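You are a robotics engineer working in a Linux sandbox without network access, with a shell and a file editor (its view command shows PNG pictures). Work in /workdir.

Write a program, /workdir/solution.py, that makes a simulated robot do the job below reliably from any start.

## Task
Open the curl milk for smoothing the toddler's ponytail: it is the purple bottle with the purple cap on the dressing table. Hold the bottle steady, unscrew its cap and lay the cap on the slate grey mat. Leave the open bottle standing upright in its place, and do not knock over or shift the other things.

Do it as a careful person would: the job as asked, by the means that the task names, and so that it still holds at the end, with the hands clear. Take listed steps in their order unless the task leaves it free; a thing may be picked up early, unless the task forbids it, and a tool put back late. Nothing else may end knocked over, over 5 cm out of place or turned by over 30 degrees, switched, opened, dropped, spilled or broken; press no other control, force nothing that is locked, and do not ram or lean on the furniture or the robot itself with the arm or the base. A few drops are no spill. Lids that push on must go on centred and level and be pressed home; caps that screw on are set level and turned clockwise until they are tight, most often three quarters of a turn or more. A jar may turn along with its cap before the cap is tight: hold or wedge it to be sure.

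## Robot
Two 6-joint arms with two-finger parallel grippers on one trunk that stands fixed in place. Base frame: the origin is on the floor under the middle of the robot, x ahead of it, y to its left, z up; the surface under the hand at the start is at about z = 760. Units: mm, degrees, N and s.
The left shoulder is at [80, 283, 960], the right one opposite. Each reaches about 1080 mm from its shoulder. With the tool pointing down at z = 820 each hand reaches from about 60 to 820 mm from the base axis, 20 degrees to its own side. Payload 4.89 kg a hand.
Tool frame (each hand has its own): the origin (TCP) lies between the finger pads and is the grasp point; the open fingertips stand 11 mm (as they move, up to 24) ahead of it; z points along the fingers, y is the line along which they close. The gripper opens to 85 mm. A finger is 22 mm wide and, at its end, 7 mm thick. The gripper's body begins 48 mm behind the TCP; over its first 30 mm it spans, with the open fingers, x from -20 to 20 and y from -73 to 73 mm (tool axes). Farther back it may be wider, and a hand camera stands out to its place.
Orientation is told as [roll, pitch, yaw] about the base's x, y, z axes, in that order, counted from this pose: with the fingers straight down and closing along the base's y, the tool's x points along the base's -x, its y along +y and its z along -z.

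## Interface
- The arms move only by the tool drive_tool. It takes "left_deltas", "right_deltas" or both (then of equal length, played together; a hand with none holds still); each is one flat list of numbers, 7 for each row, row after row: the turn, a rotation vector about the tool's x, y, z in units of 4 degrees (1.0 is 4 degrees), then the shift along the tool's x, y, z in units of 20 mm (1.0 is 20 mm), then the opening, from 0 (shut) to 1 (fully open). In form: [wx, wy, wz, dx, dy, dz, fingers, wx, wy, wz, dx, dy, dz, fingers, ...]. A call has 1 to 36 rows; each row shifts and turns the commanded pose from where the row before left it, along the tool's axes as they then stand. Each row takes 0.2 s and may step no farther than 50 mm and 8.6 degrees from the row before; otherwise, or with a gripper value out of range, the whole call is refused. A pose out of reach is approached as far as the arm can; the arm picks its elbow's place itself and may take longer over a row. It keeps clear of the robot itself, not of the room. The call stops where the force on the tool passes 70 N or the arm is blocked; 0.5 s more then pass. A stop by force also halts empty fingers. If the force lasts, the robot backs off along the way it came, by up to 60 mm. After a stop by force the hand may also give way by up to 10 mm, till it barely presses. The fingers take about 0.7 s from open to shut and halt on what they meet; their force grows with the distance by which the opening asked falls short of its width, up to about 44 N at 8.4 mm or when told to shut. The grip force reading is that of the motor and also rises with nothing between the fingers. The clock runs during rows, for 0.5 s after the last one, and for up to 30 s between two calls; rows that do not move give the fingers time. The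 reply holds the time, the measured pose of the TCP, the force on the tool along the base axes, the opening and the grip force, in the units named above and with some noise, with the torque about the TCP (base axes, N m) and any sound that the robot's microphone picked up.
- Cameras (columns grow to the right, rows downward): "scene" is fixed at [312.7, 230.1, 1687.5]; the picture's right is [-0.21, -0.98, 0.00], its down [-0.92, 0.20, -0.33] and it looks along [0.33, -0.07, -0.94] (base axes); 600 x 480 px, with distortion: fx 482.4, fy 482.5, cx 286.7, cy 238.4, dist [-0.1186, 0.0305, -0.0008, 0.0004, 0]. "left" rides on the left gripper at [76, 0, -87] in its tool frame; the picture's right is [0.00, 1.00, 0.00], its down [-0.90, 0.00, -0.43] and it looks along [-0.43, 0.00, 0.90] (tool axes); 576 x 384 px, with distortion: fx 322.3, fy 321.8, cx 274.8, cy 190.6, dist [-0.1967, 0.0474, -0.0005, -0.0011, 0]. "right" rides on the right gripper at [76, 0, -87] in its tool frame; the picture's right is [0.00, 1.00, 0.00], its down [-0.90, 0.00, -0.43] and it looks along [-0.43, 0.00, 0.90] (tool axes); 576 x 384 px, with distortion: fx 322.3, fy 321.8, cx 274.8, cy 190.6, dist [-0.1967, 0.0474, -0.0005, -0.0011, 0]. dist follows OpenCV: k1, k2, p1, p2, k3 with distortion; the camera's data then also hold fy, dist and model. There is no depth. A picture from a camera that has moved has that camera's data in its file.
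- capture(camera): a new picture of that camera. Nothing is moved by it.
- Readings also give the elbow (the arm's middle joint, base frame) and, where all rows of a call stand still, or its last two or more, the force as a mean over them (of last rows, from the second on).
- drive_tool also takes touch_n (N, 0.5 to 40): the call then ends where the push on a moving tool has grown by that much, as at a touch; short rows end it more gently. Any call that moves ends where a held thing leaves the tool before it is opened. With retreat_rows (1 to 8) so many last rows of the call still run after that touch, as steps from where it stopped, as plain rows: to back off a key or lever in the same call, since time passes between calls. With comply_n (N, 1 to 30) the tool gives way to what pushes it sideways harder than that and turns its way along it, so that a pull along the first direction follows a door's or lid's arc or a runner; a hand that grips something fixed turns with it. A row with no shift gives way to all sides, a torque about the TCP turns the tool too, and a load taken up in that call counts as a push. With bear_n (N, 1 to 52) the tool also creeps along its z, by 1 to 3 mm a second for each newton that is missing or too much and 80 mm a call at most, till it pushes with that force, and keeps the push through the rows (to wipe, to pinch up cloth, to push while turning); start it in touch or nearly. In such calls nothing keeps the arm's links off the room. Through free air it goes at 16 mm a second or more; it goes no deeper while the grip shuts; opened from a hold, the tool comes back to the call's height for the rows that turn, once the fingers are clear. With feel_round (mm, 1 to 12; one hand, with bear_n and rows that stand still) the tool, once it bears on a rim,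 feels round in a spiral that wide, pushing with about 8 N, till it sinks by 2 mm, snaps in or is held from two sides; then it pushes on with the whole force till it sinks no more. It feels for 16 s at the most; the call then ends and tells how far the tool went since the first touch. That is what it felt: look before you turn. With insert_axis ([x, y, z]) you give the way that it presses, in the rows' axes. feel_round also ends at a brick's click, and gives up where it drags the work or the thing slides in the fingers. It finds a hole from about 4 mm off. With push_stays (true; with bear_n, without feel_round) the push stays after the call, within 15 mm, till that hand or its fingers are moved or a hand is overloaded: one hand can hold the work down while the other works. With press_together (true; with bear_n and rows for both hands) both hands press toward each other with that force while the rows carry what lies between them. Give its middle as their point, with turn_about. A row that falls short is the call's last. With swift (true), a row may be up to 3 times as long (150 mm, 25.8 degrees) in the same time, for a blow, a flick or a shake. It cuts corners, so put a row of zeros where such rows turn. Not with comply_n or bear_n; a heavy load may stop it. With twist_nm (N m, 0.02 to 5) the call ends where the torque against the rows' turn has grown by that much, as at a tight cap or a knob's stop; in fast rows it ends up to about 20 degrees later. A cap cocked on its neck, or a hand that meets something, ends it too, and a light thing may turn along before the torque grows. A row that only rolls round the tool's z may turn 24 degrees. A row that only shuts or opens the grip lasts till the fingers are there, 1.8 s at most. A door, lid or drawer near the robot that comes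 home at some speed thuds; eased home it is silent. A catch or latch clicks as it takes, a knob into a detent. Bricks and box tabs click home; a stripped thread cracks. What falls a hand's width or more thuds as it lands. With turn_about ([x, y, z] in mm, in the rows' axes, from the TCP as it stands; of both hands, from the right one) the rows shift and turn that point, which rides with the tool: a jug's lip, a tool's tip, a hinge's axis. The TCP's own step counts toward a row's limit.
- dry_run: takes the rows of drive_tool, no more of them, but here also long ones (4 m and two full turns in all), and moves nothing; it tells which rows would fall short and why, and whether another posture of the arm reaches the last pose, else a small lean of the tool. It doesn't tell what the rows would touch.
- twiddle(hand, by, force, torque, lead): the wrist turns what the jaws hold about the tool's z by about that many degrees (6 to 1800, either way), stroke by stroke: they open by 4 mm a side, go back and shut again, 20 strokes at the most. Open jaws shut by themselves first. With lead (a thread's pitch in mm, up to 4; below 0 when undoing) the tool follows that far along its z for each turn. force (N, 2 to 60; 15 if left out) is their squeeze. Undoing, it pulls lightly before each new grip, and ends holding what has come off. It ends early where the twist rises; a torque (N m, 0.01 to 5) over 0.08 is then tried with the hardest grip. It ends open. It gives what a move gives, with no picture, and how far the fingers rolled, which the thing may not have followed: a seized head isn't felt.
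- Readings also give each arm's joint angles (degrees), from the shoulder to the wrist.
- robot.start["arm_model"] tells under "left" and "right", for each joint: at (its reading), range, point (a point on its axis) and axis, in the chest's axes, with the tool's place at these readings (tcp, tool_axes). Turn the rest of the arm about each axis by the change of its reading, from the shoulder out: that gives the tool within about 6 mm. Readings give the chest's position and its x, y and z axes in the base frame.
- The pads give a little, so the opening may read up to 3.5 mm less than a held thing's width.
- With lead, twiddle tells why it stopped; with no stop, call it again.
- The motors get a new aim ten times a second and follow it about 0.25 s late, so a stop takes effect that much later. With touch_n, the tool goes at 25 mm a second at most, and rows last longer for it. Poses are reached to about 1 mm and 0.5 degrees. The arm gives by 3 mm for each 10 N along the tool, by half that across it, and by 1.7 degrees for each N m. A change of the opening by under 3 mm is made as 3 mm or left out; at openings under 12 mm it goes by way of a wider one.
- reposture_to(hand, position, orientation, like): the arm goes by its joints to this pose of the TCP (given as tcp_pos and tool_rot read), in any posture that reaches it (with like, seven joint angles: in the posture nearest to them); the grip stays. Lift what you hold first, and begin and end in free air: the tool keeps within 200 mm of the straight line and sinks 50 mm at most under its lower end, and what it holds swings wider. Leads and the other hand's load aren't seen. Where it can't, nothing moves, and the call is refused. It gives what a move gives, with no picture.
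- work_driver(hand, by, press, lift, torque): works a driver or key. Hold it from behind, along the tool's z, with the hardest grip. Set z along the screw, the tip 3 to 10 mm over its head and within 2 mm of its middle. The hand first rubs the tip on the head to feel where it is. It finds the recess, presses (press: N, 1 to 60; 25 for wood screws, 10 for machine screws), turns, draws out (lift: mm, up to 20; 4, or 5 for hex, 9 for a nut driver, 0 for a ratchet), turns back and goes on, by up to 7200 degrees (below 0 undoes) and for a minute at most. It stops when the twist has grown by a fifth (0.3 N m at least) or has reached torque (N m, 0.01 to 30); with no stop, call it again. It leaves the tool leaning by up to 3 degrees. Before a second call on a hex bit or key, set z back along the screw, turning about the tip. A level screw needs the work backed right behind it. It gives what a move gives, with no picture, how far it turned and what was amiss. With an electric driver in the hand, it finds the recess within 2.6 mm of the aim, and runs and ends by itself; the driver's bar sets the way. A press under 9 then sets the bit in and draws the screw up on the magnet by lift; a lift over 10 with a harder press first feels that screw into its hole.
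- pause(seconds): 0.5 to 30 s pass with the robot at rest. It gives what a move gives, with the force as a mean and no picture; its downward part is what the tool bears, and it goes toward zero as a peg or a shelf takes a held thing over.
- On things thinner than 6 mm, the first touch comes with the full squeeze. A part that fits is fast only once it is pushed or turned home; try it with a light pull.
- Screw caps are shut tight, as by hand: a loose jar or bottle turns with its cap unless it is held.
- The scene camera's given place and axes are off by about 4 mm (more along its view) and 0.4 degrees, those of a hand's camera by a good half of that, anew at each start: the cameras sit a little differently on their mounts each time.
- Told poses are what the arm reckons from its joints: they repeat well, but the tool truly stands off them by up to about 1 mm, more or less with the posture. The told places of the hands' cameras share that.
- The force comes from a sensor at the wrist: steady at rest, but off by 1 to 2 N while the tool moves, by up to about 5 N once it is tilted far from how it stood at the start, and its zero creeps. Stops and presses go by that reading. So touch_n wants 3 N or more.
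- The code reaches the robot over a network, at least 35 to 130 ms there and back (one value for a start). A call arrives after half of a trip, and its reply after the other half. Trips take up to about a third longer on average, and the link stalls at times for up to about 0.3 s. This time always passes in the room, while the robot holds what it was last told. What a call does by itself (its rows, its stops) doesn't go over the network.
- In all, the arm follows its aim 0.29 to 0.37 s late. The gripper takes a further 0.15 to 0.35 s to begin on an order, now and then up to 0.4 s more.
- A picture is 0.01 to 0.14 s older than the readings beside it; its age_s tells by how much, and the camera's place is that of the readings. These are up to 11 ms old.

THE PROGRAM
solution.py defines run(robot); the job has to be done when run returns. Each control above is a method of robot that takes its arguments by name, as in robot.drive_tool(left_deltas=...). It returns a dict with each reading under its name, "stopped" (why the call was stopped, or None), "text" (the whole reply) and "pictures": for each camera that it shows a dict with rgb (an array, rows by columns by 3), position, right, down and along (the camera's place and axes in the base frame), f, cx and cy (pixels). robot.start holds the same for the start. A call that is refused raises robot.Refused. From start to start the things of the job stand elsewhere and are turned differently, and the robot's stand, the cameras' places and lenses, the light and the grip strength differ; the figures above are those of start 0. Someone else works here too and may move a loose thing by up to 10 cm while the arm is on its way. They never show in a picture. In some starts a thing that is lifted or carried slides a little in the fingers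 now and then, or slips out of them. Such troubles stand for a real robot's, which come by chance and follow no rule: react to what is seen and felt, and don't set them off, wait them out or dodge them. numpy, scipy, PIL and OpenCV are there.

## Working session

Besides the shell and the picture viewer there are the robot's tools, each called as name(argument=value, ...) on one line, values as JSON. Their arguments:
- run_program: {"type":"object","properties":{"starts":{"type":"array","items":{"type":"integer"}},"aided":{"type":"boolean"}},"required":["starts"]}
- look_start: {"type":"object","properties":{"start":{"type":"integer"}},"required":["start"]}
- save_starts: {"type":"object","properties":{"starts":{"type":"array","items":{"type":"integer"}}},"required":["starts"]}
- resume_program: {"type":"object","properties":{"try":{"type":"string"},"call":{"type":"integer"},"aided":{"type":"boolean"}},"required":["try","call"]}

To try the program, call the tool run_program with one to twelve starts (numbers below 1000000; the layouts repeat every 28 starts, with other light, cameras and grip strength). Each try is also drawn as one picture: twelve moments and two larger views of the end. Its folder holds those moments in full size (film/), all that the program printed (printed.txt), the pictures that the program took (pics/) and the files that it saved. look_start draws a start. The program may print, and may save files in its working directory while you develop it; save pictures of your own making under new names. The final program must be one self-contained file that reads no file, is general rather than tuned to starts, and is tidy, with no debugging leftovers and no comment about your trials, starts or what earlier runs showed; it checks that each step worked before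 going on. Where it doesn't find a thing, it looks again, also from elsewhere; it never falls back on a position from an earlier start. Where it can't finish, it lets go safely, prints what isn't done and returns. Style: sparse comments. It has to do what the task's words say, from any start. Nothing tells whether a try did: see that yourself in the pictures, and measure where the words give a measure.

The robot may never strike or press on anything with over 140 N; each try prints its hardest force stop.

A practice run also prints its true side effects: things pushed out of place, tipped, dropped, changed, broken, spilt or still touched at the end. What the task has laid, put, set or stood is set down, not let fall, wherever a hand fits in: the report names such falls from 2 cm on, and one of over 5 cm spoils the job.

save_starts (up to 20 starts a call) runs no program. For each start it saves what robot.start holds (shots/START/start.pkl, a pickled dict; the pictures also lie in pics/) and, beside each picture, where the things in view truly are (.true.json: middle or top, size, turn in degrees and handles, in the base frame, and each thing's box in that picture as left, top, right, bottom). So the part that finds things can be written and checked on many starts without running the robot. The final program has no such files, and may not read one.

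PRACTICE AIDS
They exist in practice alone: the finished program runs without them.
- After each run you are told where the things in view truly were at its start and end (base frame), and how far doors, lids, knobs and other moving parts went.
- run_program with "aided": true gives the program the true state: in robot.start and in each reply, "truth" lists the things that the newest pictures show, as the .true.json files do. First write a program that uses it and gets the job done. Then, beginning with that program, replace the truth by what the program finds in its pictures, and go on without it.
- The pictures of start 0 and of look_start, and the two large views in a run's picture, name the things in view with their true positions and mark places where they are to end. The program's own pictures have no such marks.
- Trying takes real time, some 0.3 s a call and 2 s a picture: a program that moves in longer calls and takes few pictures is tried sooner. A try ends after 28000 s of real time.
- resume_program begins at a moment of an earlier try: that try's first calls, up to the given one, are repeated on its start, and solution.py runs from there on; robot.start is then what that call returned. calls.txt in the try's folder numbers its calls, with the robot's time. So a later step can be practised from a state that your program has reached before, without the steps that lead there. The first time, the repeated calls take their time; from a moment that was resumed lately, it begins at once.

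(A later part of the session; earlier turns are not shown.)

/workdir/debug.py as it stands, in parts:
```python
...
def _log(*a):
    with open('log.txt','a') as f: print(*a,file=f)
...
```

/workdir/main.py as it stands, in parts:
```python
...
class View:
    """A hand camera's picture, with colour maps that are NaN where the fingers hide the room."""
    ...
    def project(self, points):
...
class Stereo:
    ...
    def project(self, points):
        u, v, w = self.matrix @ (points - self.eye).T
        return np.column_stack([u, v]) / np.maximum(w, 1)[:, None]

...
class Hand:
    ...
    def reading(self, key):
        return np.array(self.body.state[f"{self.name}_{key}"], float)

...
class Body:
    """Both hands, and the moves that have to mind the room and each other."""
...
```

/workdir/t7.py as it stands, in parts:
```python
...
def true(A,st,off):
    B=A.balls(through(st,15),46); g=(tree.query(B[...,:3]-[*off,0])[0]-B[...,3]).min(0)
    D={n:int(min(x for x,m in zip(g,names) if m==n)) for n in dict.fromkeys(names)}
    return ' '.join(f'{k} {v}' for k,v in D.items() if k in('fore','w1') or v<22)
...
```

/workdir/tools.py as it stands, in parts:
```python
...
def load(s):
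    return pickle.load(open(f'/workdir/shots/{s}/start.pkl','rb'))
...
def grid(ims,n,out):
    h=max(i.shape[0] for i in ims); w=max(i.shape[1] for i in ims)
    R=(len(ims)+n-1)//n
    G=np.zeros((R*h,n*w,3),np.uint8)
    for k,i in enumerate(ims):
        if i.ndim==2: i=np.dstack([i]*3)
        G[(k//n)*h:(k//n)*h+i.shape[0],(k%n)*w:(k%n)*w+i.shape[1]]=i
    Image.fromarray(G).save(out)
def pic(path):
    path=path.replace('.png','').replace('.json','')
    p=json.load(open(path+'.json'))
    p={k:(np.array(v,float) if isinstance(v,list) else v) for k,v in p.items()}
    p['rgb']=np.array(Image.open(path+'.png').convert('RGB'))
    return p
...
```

View /workdir/runs/009_start24/film.png

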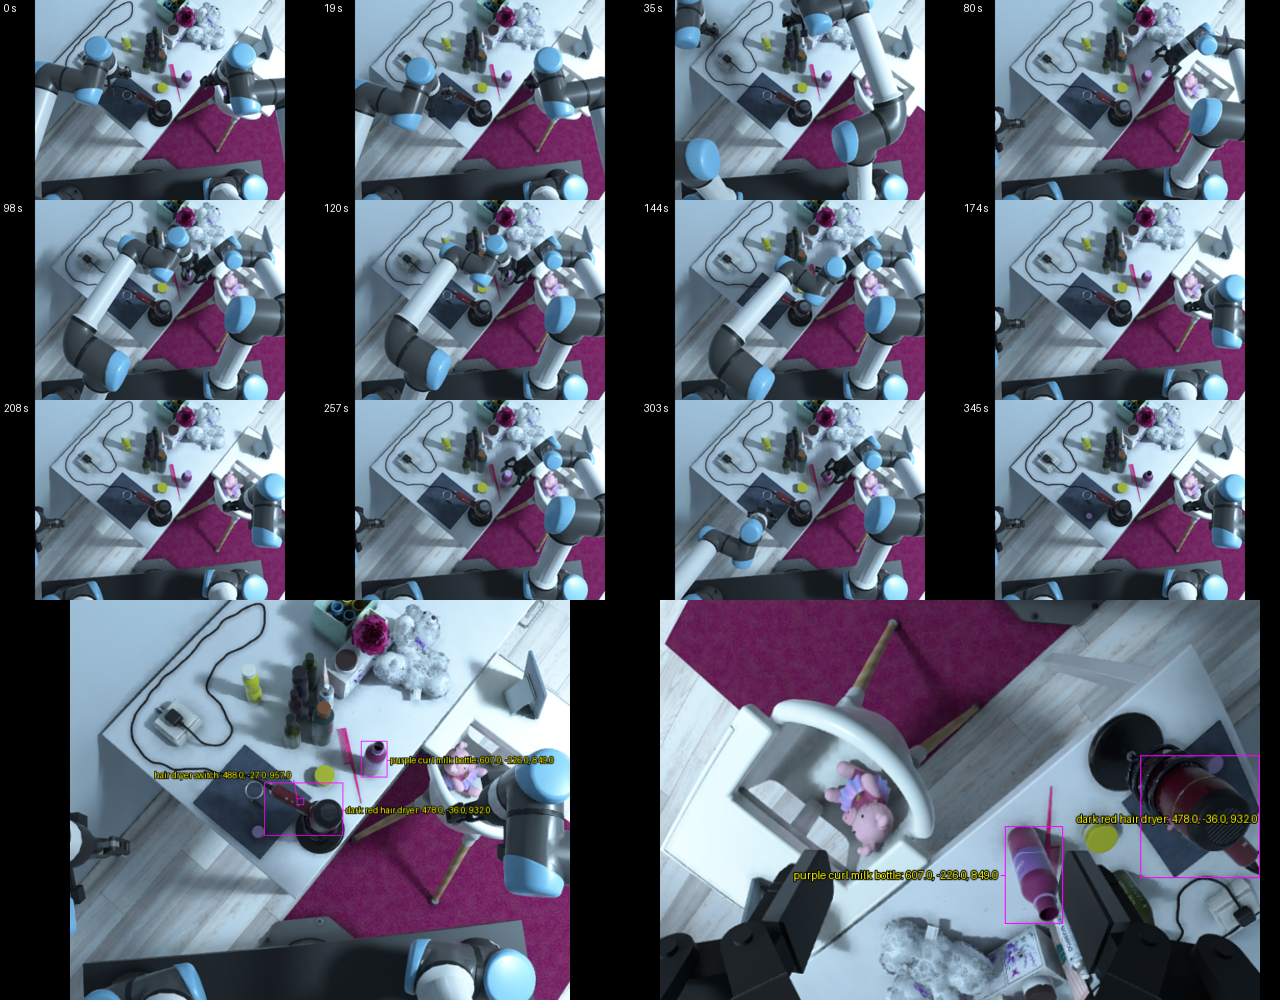

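View /workdir/runs/009_start12/film.png

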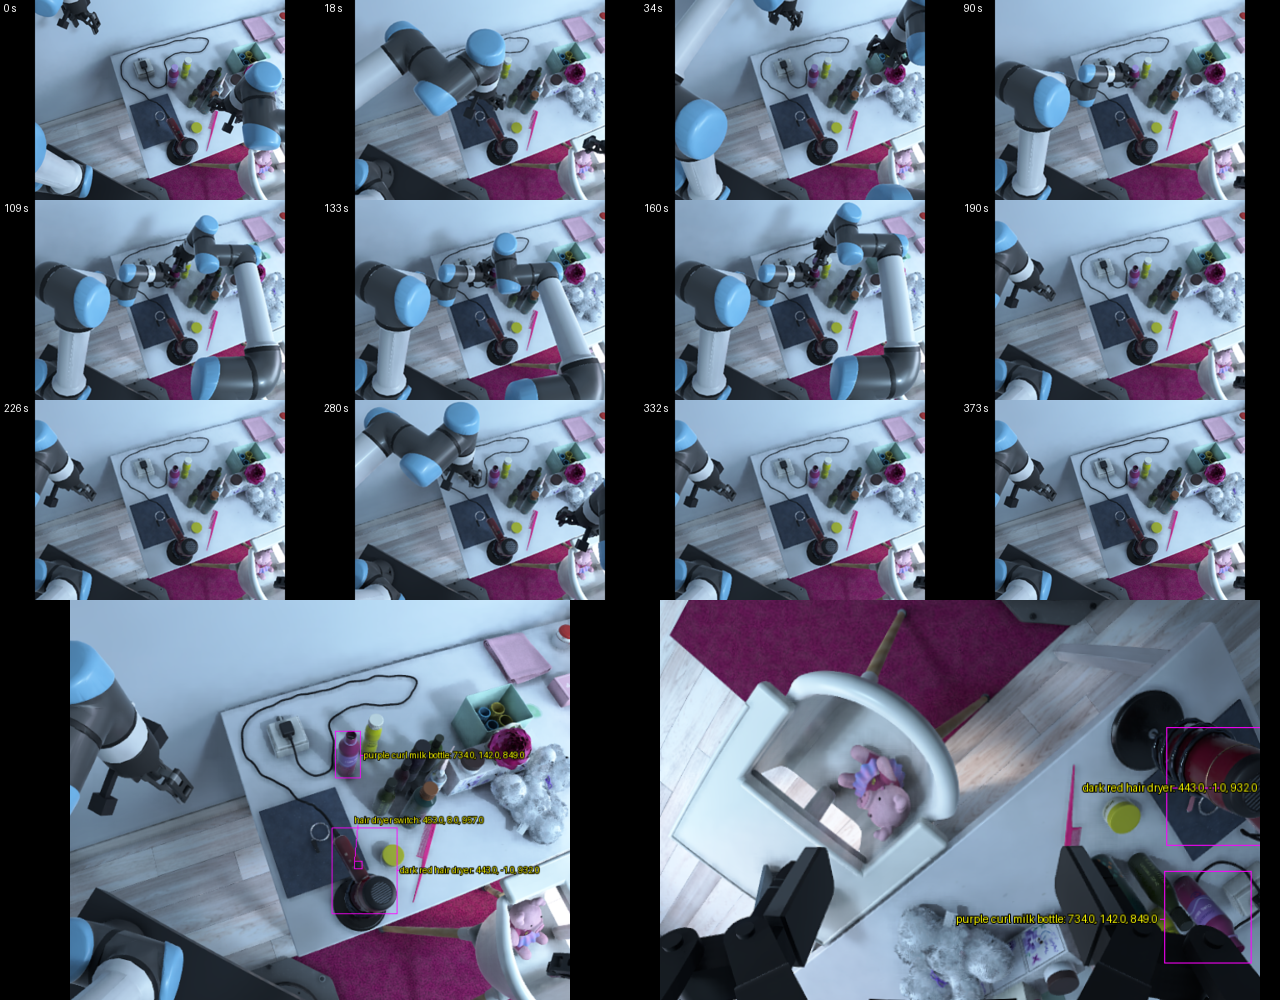

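```bash
cd /workdir && grep -v survey runs/009_start24/log.txt | grep -v "^\* plan_" | sed -n '/hold_bottle.grip/,/FAULT/p' | cut -c1-175 | head -26; ls runs/009_start24/pics | grep true | head -3; python - <<'E'
from tools import *
import glob,main as M
fs=sorted(glob.glob('runs/009_start24/pics/*_right.png'))
print([f[-13:-10] for f in fs])
fs=sorted(glob.glob('runs/009_start12/pics/*_right.png'))[-15:]
ims=[cv2.resize(pic(f)['rgb'],None,fx=.9,fy=.9) for f in fs[6:15]]
grid(ims,3,'pics/v.png')
E
grep -n -A3 FAULT runs/009_start12/log.txt | cut -c1-260
```

```text
  89.8 open_bottle._h.hold_bottle.grip r 3 [ 609.3 -228.2  858.6] err [0. 0. 0.] [0. 0. 0.] F [ 2.  -3.2 -1.4] w 60.5 0.1  
  91.7 open_bottle._h.hold_bottle.grip r 3 [ 609.5 -228.4  858.8] err [ 0.2 -0.2  0.2] [0. 0. 0.] F [ 2.1 -3.4 -1.2] w 49.9 29.3  
  98.2 open_bottle.unscrew.travel l 28 [ 609.5 -216.4 1001.1] err [ 0.2  0.8 -2.2] [-0.1  0.  -0.2] F [ 0.1 -0.2 -0.4] w 85.2 0.1  
  100.1 open_bottle.unscrew.grip l 3 [ 609.5 -216.4 1001.2] err [0.  0.  0.1] [0. 0. 0.] F [ 0.1 -0.3 -0.7] w 46.5 0.1  
* fit_outline cap_outline 1 [ 607.7 -223.1] [ 605.  -218.1] d=5.7 c=0.42
  101.4 open_bottle.unscrew.go l 1 [ 608.7 -215.3 1003.1] err [ 0.3  0.2 -0.2] [-0.1  0.  -0.2] F [ 0.4 -0.6 -0.7] w 46.5 0.2  
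  104.5 open_bottle.unscrew.approach.feel l 11 [ 608.4 -216.7  948.3] err [ 0.  -1.2 -0. ] [-0.1 -0.1  0.3] F [-0.1 -0.5 -0.4] w 46.5 0.0  
  106.6 open_bottle.unscrew.grip l 3 [ 607.4 -216.3  948.6] err [-1.   0.4  0.3] [-0.  -0.1  0. ] F [-1.4  0.1 -0.1] w 31.6 29.8  
  110.7 open_bottle.unscrew l 16 [ 601.2 -218.6  949.8] err [0.7 1.1 0.7] [0.1 0.1 0.1] F [ 2.5 -0.7  3. ] w 31.6 29.8  
  112.5 open_bottle.unscrew._l.lift_cap.feel l 14 [ 601.5 -218.7  949.8] err [  1.    1.  -13.3] [ 0.1 -0.1  0.1] F [ 0.  -0.1 -0.1] w 31.6 29.6 stopped in row 6 (left hand): 
  113.6 open_bottle.unscrew._l.lift_cap.go l 1 [ 600.9 -218.6  949.8] err [-0.6  0.1  0.7] [0.1 0.2 0. ] F [2.1 0.  0.2] w 31.6 29.6  
  115.5 open_bottle.unscrew._l.lift_cap.grip l 3 [ 600.8 -218.7  948.9] err [-0.7  0.  -0.2] [0.1 0.2 0. ] F [0.1 0.  0.1] w 46.5 0.1  
  119.6 open_bottle.unscrew l 16 [ 607.2 -215.4  949. ] err [-0.8  0.  -0.1] [-0.  -0.1 -0.1] F [ 0.2 -0.3 -0.6] w 46.5 0.0  
  121.5 open_bottle.unscrew.grip l 3 [ 606.8 -215.4  949.2] err [-0.4  0.   0.2] [0. 0. 0.] F [-0.5 -0.3 -0.6] w 31.3 30.0  
  125.7 open_bottle.unscrew l 16 [ 600.8 -218.9  950.1] err [0.5 0.8 0.3] [ 0.   0.  -0.1] F [0.1 0.3 2.6] w 31.3 30.1  
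  127.2 open_bottle.unscrew._l.lift_cap.feel l 14 [ 600.9 -218.9  950.1] err [  0.6   0.8 -13.7] [ 0.   0.  -0.1] F [ 0.2 -0.3 -0.8] w 31.3 30.1 stopped in row 5 (left hand): 
  128.3 open_bottle.unscrew._l.lift_cap.go l 1 [ 600.8 -218.8  950.1] err [-0.1  0.1  0.3] [ 0.  0. -0.] F [ 0.1 -0.5  0.1] w 31.3 30.1  
  130.2 open_bottle.unscrew._l.lift_cap.grip l 3 [ 600.5 -219.7  950.3] err [-0.4 -0.8  0.5] [ 0.  0. -0.] F [ 0.2 -0.2  0.1] w 45.9 0.0  
  134.4 open_bottle.unscrew l 16 [ 606.7 -215.   949.4] err [-1.1  0.3 -0.4] [-0.2 -0.3  0.2] F [ 0.2 -0.5 -0.9] w 45.9 0.2  
  136.3 open_bottle.unscrew.grip l 3 [ 606.7 -215.   949.4] err [0. 0. 0.] [-0.  -0.  -0.1] F [ 0.4 -0.4 -0.5] w 31.6 29.4  
  140.4 open_bottle.unscrew l 16 [ 600.8 -218.6  950.3] err [ 0.4  1.  -0.3] [ 0.1 -0.  -0.1] F [ 0.3 -0.1 -0.2] w 31.6 29.5  
  144.1 open_bottle.unscrew._l.lift_cap.feel l 14 [ 601.2 -218.5  964.2] err [ 0.8  1.1 -0.4] [ 0.1 -0.   0. ] F [ 0.  -0.2  0.1] w 31.6 30.0  
  146.2 open_bottle.unscrew._l.lift_cap.go l 6 [ 601.  -218.1 1006.1] err [0.6 1.5 0.5] [ 0.1 -0.   0. ] F [-0.1 -0.1  0. ] w 31.6 29.9  
FAULT drop_lift
  259.4 open_bottle._h.hold_bottle.grip r 3 [ 608.4 -226.1  858.6] err [0.3 1.1 0. ] [-0.   0.   0.1] F [ 2.  -3.3 -1.1] w 60.5 0.0  
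  261.3 open_bottle._h.hold_bottle.grip r 3 [ 608.5 -226.3  858.8] err [ 0.1 -0.2  0.2] [ 0.  -0.  -0.1] F [ 1.  -3.   3.2] w 49.9 29.8  
['000', '006', '009', '013', '016', '019', '023', '026', '029', '033', '036', '039', '043', '046', '049', '053', '057', '059', '062', '064', '067', '069', '116', '119', '122', '126', '129', '132', '135', '138', '141', '145', '148', '151', '154', '157', '160', '165', '167', '169', '171', '173', '176', '206']
78:FAULT drop_standby
79-  168.0 open_bottle._sb2._drop.grip r 3 [ 556.9 -108.2 1109.5] err [-1.6  1.7 -0.5] [ 0.3  0.2 -0.1] F [-0.1  0.   0.1] w 42.4 0.0  ['heard: thud, thud']
80-  171.7 open_bottle._sb2.grip r 3 [ 557.1 -108.2 1109.5] err [0.2 0.  0. ] [0. 0. 0.] F [-0.2  0.1  0.1] w 0.0 32.1  
81-SETBACK the cap is not in the right hand
```

View /workdir/pics/v.png

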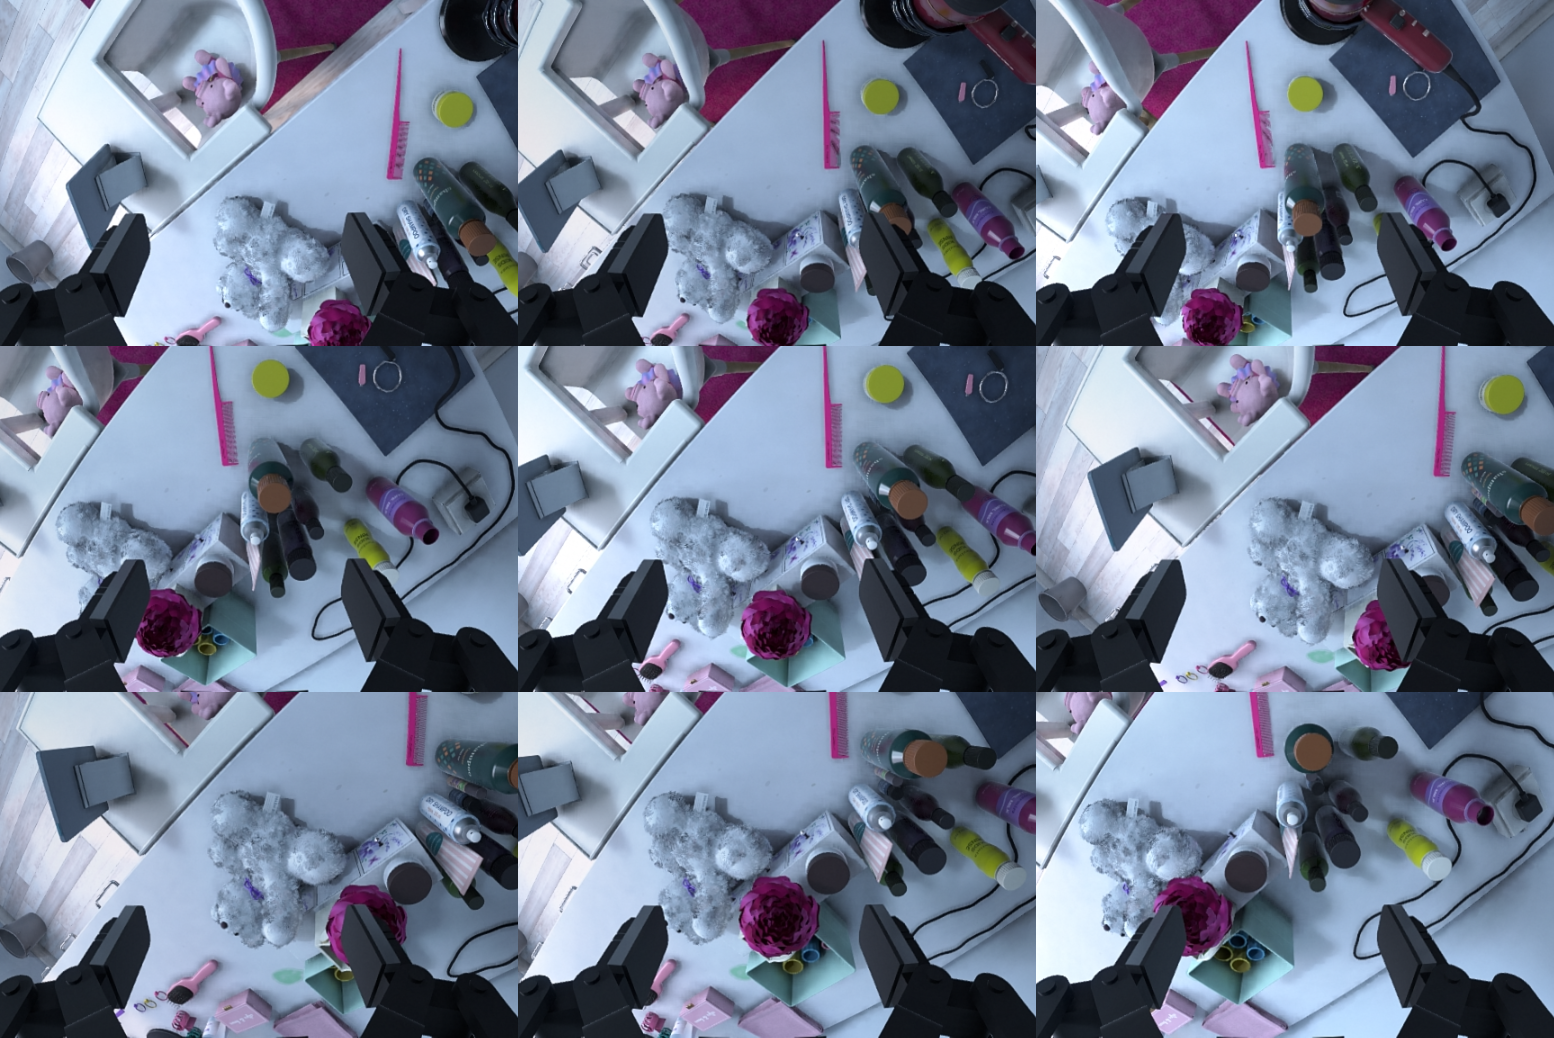

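```bash
cd /workdir && python - <<'E'
from tools import *
import main as M
ims=[]
for k in ('026','039','135','148','057','165','064','171','206'):
    p=pic(f'runs/009_start24/pics/{k}_right'); v=M.View(p,85); c=np.array([606,-220,840.]); u=v.project(c); r=int(322*75/np.linalg.norm(c-v.eye))
    im=cv2.resize(cv2.getRectSubPix(p['rgb'],(2*r,2*r),tuple(map(float,u))),(300,300),interpolation=cv2.INTER_CUBIC); cv2.putText(im,k,(3,15),0,.5,(255,255,0)); ims.append(im)
grid(ims,5,'pics/v.png')
E
python - <<'E'
import json,glob
print(json.load(open('/workdir/shots/24/pics/000_right.true.json'))['things'][:2])
E
```

```text
[{'name': 'purple curl milk bottle', 'centre': [606.0, -220.0, 849.0], 'size': [52.0, 52.0, 178.0], 'yaw': -38.0, 'tilt': 0, 'foot_top_z': [760.0, 938.0], 'box': [302, 164, 353, 237]}, {'name': 'slate grey heat mat', 'top': [509.0, 71.0, 765.0], 'size': [180.0, 120.0], 'yaw': -45.0}]
```

View /workdir/pics/v.png

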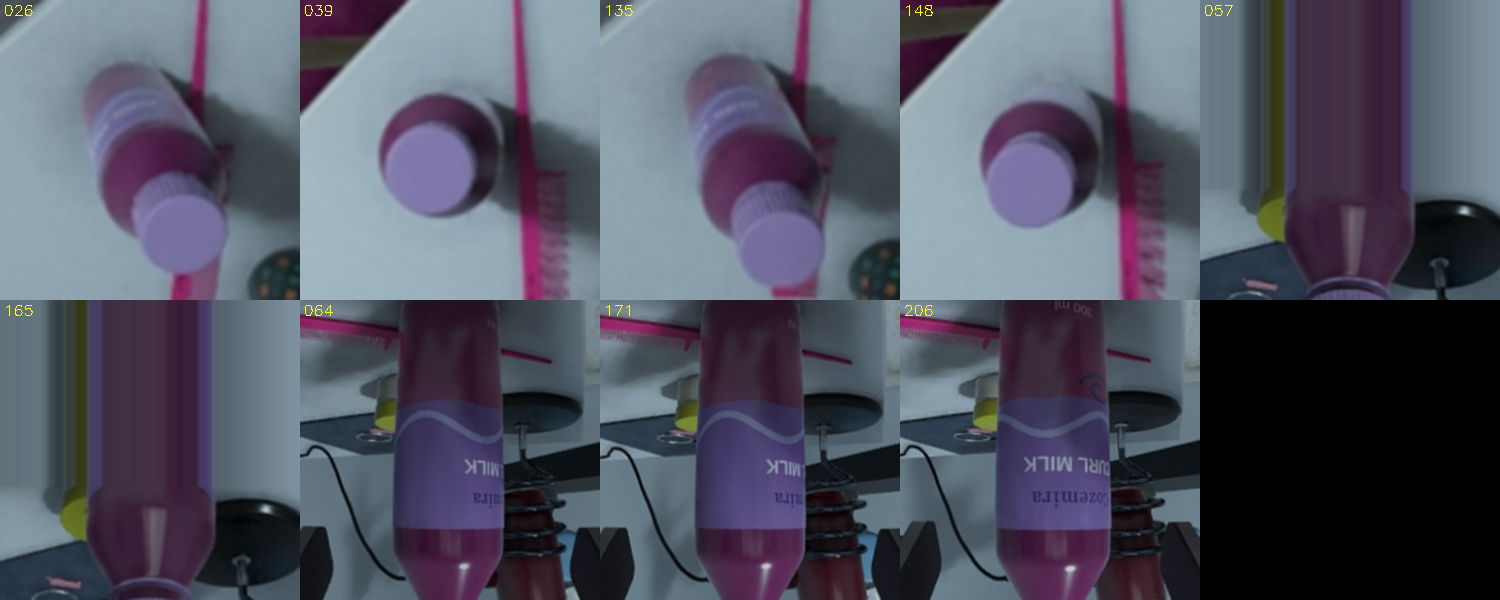

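```bash
cd /workdir && cat > watch.py <<'E'

_d0=Body.drive
def _dw(self,paths,**g):
    r=_d0(self,paths,**g)
    for h in self.hands:
        if h.way_out is not None and h.aim.R[2,2]>-0.7:
            t=self.robot.capture(camera=h.name).get('truth',[])
            t=t['things'] if isinstance(t,dict) and 'things' in t else t
            try: _log('      TRUE',[(x['name'][-6:],x['centre'],x['yaw'],x['tilt']) for x in t if 'purple' in x['name']],h.reading('force'),h.reading('ft_torque')*10,h.reading('grip_width'))
            except Exception as e: _log('TRUE?',str(t)[:300])
    return r
Body.drive=_dw
E
cat main.py debug.py fault.py watch.py > solution.py
```

```text
(no output)
```

run_program(starts=[24,17], aided=true)

```text
start 24: the program ran to its end; ended at 408 s after 283 calls; force stops 0; side effects: none; picture: runs/010_start24/film.png
truly, at the start (base frame, mm): purple curl milk bottle middle [606.0, -220.0, 849.0], turned -38.0 degrees; slate grey heat mat top [509.0, 71.0, 765.0], turned -45.0 degrees; hair dryer switch middle [488.0, -27.0, 957.0], slid to -0.0 (shut 0.0, open 24.0); purple bottle cap middle [606.0, -220.0, 931.0], turned -38.0 degrees; dark red hair dryer middle [478.0, -36.0, 932.0], turned 55.0 degrees; black bottle cap middle [702.0, -24.0, 917.0], turned -80.0 degrees; brown bottle cap middle [707.0, -105.0, 953.0], turned -15.0 degrees; black hair slide middle [535.0, 85.0, 767.0], turned 50.0 degrees; silver bangle middle [575.0, 92.0, 767.0], turned -45.0 degrees; dark olive lotion bottle middle [702.0, -24.0, 844.0], turned -80.0 degrees; black bottle cap middle [783.0, -39.0, 889.0], turned 105.0 degrees; slate grey heat mat middle [548.0, 100.0, 762.0], turned -45.0 degrees; rose hair slide middle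 [576.0, 48.0, 767.0], turned 3.0 degrees; white bottle cap middle [848.0, 71.0, 913.0], turned -45.0 degrees; pine green shampoo bottle middle [707.0, -105.0, 861.0], turned -15.0 degrees; spiral dryer stand middle [452.0, -73.0, 839.0], turned -45.0 degrees
truly, at the end (base frame, mm): purple curl milk bottle middle [608.0, -223.0, 849.0], turned 60.0 degrees; slate grey heat mat top [509.0, 71.0, 765.0], turned -45.0 degrees; dark red hair dryer middle [478.0, -36.0, 932.0], turned 55.0 degrees; hair dryer switch middle [488.0, -27.0, 957.0], slid to -0.0 (shut 0.0, open 24.0)
truly, parts that move: hair dryer switch slides from 0 (shut) to 24 (open) mm: -0 at the start, -0 to -0 on the way, -0 at the end; spray can button slides from 0 (shut) to 3 (open) mm: -0 at the start, -0 to -0 on the way, -0 at the end
Setback: the cap is not in the left hand.

start 17: the program ran to its end; ended at 386 s after 271 calls; force stops 0; side effects: none; picture: runs/010_start17/film.png
truly, at the start (base frame, mm): purple curl milk bottle middle [763.0, -131.0, 849.0], turned -148.0 degrees; slate grey heat mat top [509.0, 142.0, 765.0], turned -45.0 degrees; hair dryer switch middle [488.0, 43.0, 957.0], slid to -0.0 (shut 0.0, open 24.0); dark red hair dryer middle [478.0, 35.0, 932.0], turned 55.0 degrees; black bottle cap middle [702.0, 47.0, 917.0], turned -80.0 degrees; brown bottle cap middle [707.0, -34.0, 953.0], turned -15.0 degrees; purple bottle cap middle [763.0, -131.0, 931.0], turned -148.0 degrees; dark olive lotion bottle middle [702.0, 47.0, 844.0], turned -80.0 degrees; black bottle cap middle [783.0, 31.0, 889.0], turned 105.0 degrees; pink silk peony middle [905.0, -183.0, 937.0], turned -18.0 degrees; black hair slide middle [535.0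, 156.0, 767.0], turned 50.0 degrees; rose hair slide middle [576.0, 118.0, 767.0], turned 3.0 degrees; silver bangle middle [575.0, 162.0, 767.0], turned -45.0 degrees; pine green shampoo bottle middle [707.0, -34.0, 861.0], turned -15.0 degrees; slate grey heat mat middle [548.0, 171.0, 762.0], turned -45.0 degrees; spiral dryer stand middle [452.0, -2.0, 839.0], turned -45.0 degrees
truly, at the end (base frame, mm): purple curl milk bottle middle [762.0, -129.0, 849.0], turned -145.0 degrees; slate grey heat mat top [509.0, 142.0, 765.0], turned -45.0 degrees; hair dryer switch middle [488.0, 43.0, 957.0], slid to -0.0 (shut 0.0, open 24.0); dark red hair dryer middle [478.0, 35.0, 932.0], turned 55.0 degrees; purple bottle cap middle [453.0, 166.0, 775.0], turned -106.0 degrees
truly, parts that move: hair dryer switch slides from 0 (shut) to 24 (open) mm: -0 at the start, -0 to -0 on the way, -0 at the end; spray can button slides from 0 (shut) to 3 (open) mm: -0 at the start, -0 to -0 on the way, -0 at the end; tablet power button slides from 0 (shut) to 1 (open) mm: -0 at the start, -0 to -0 on the way, -0 at the end; left little drawer slides from 0 (shut) to 52 (open) mm: 0 at the start, 0 to 0 on the way, 0 at the end; black hair slide tongue turns from 0 (shut) to 45 (open) degrees: -0 at the start, -0 to -0 on the way, -0 at the end; rose hair slide tongue turns from 0 (shut) to 45 (open) degrees: -0 at the start, -0 to -0 on the way, -0 at the end
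Setback: the cap is not in the left hand.
```

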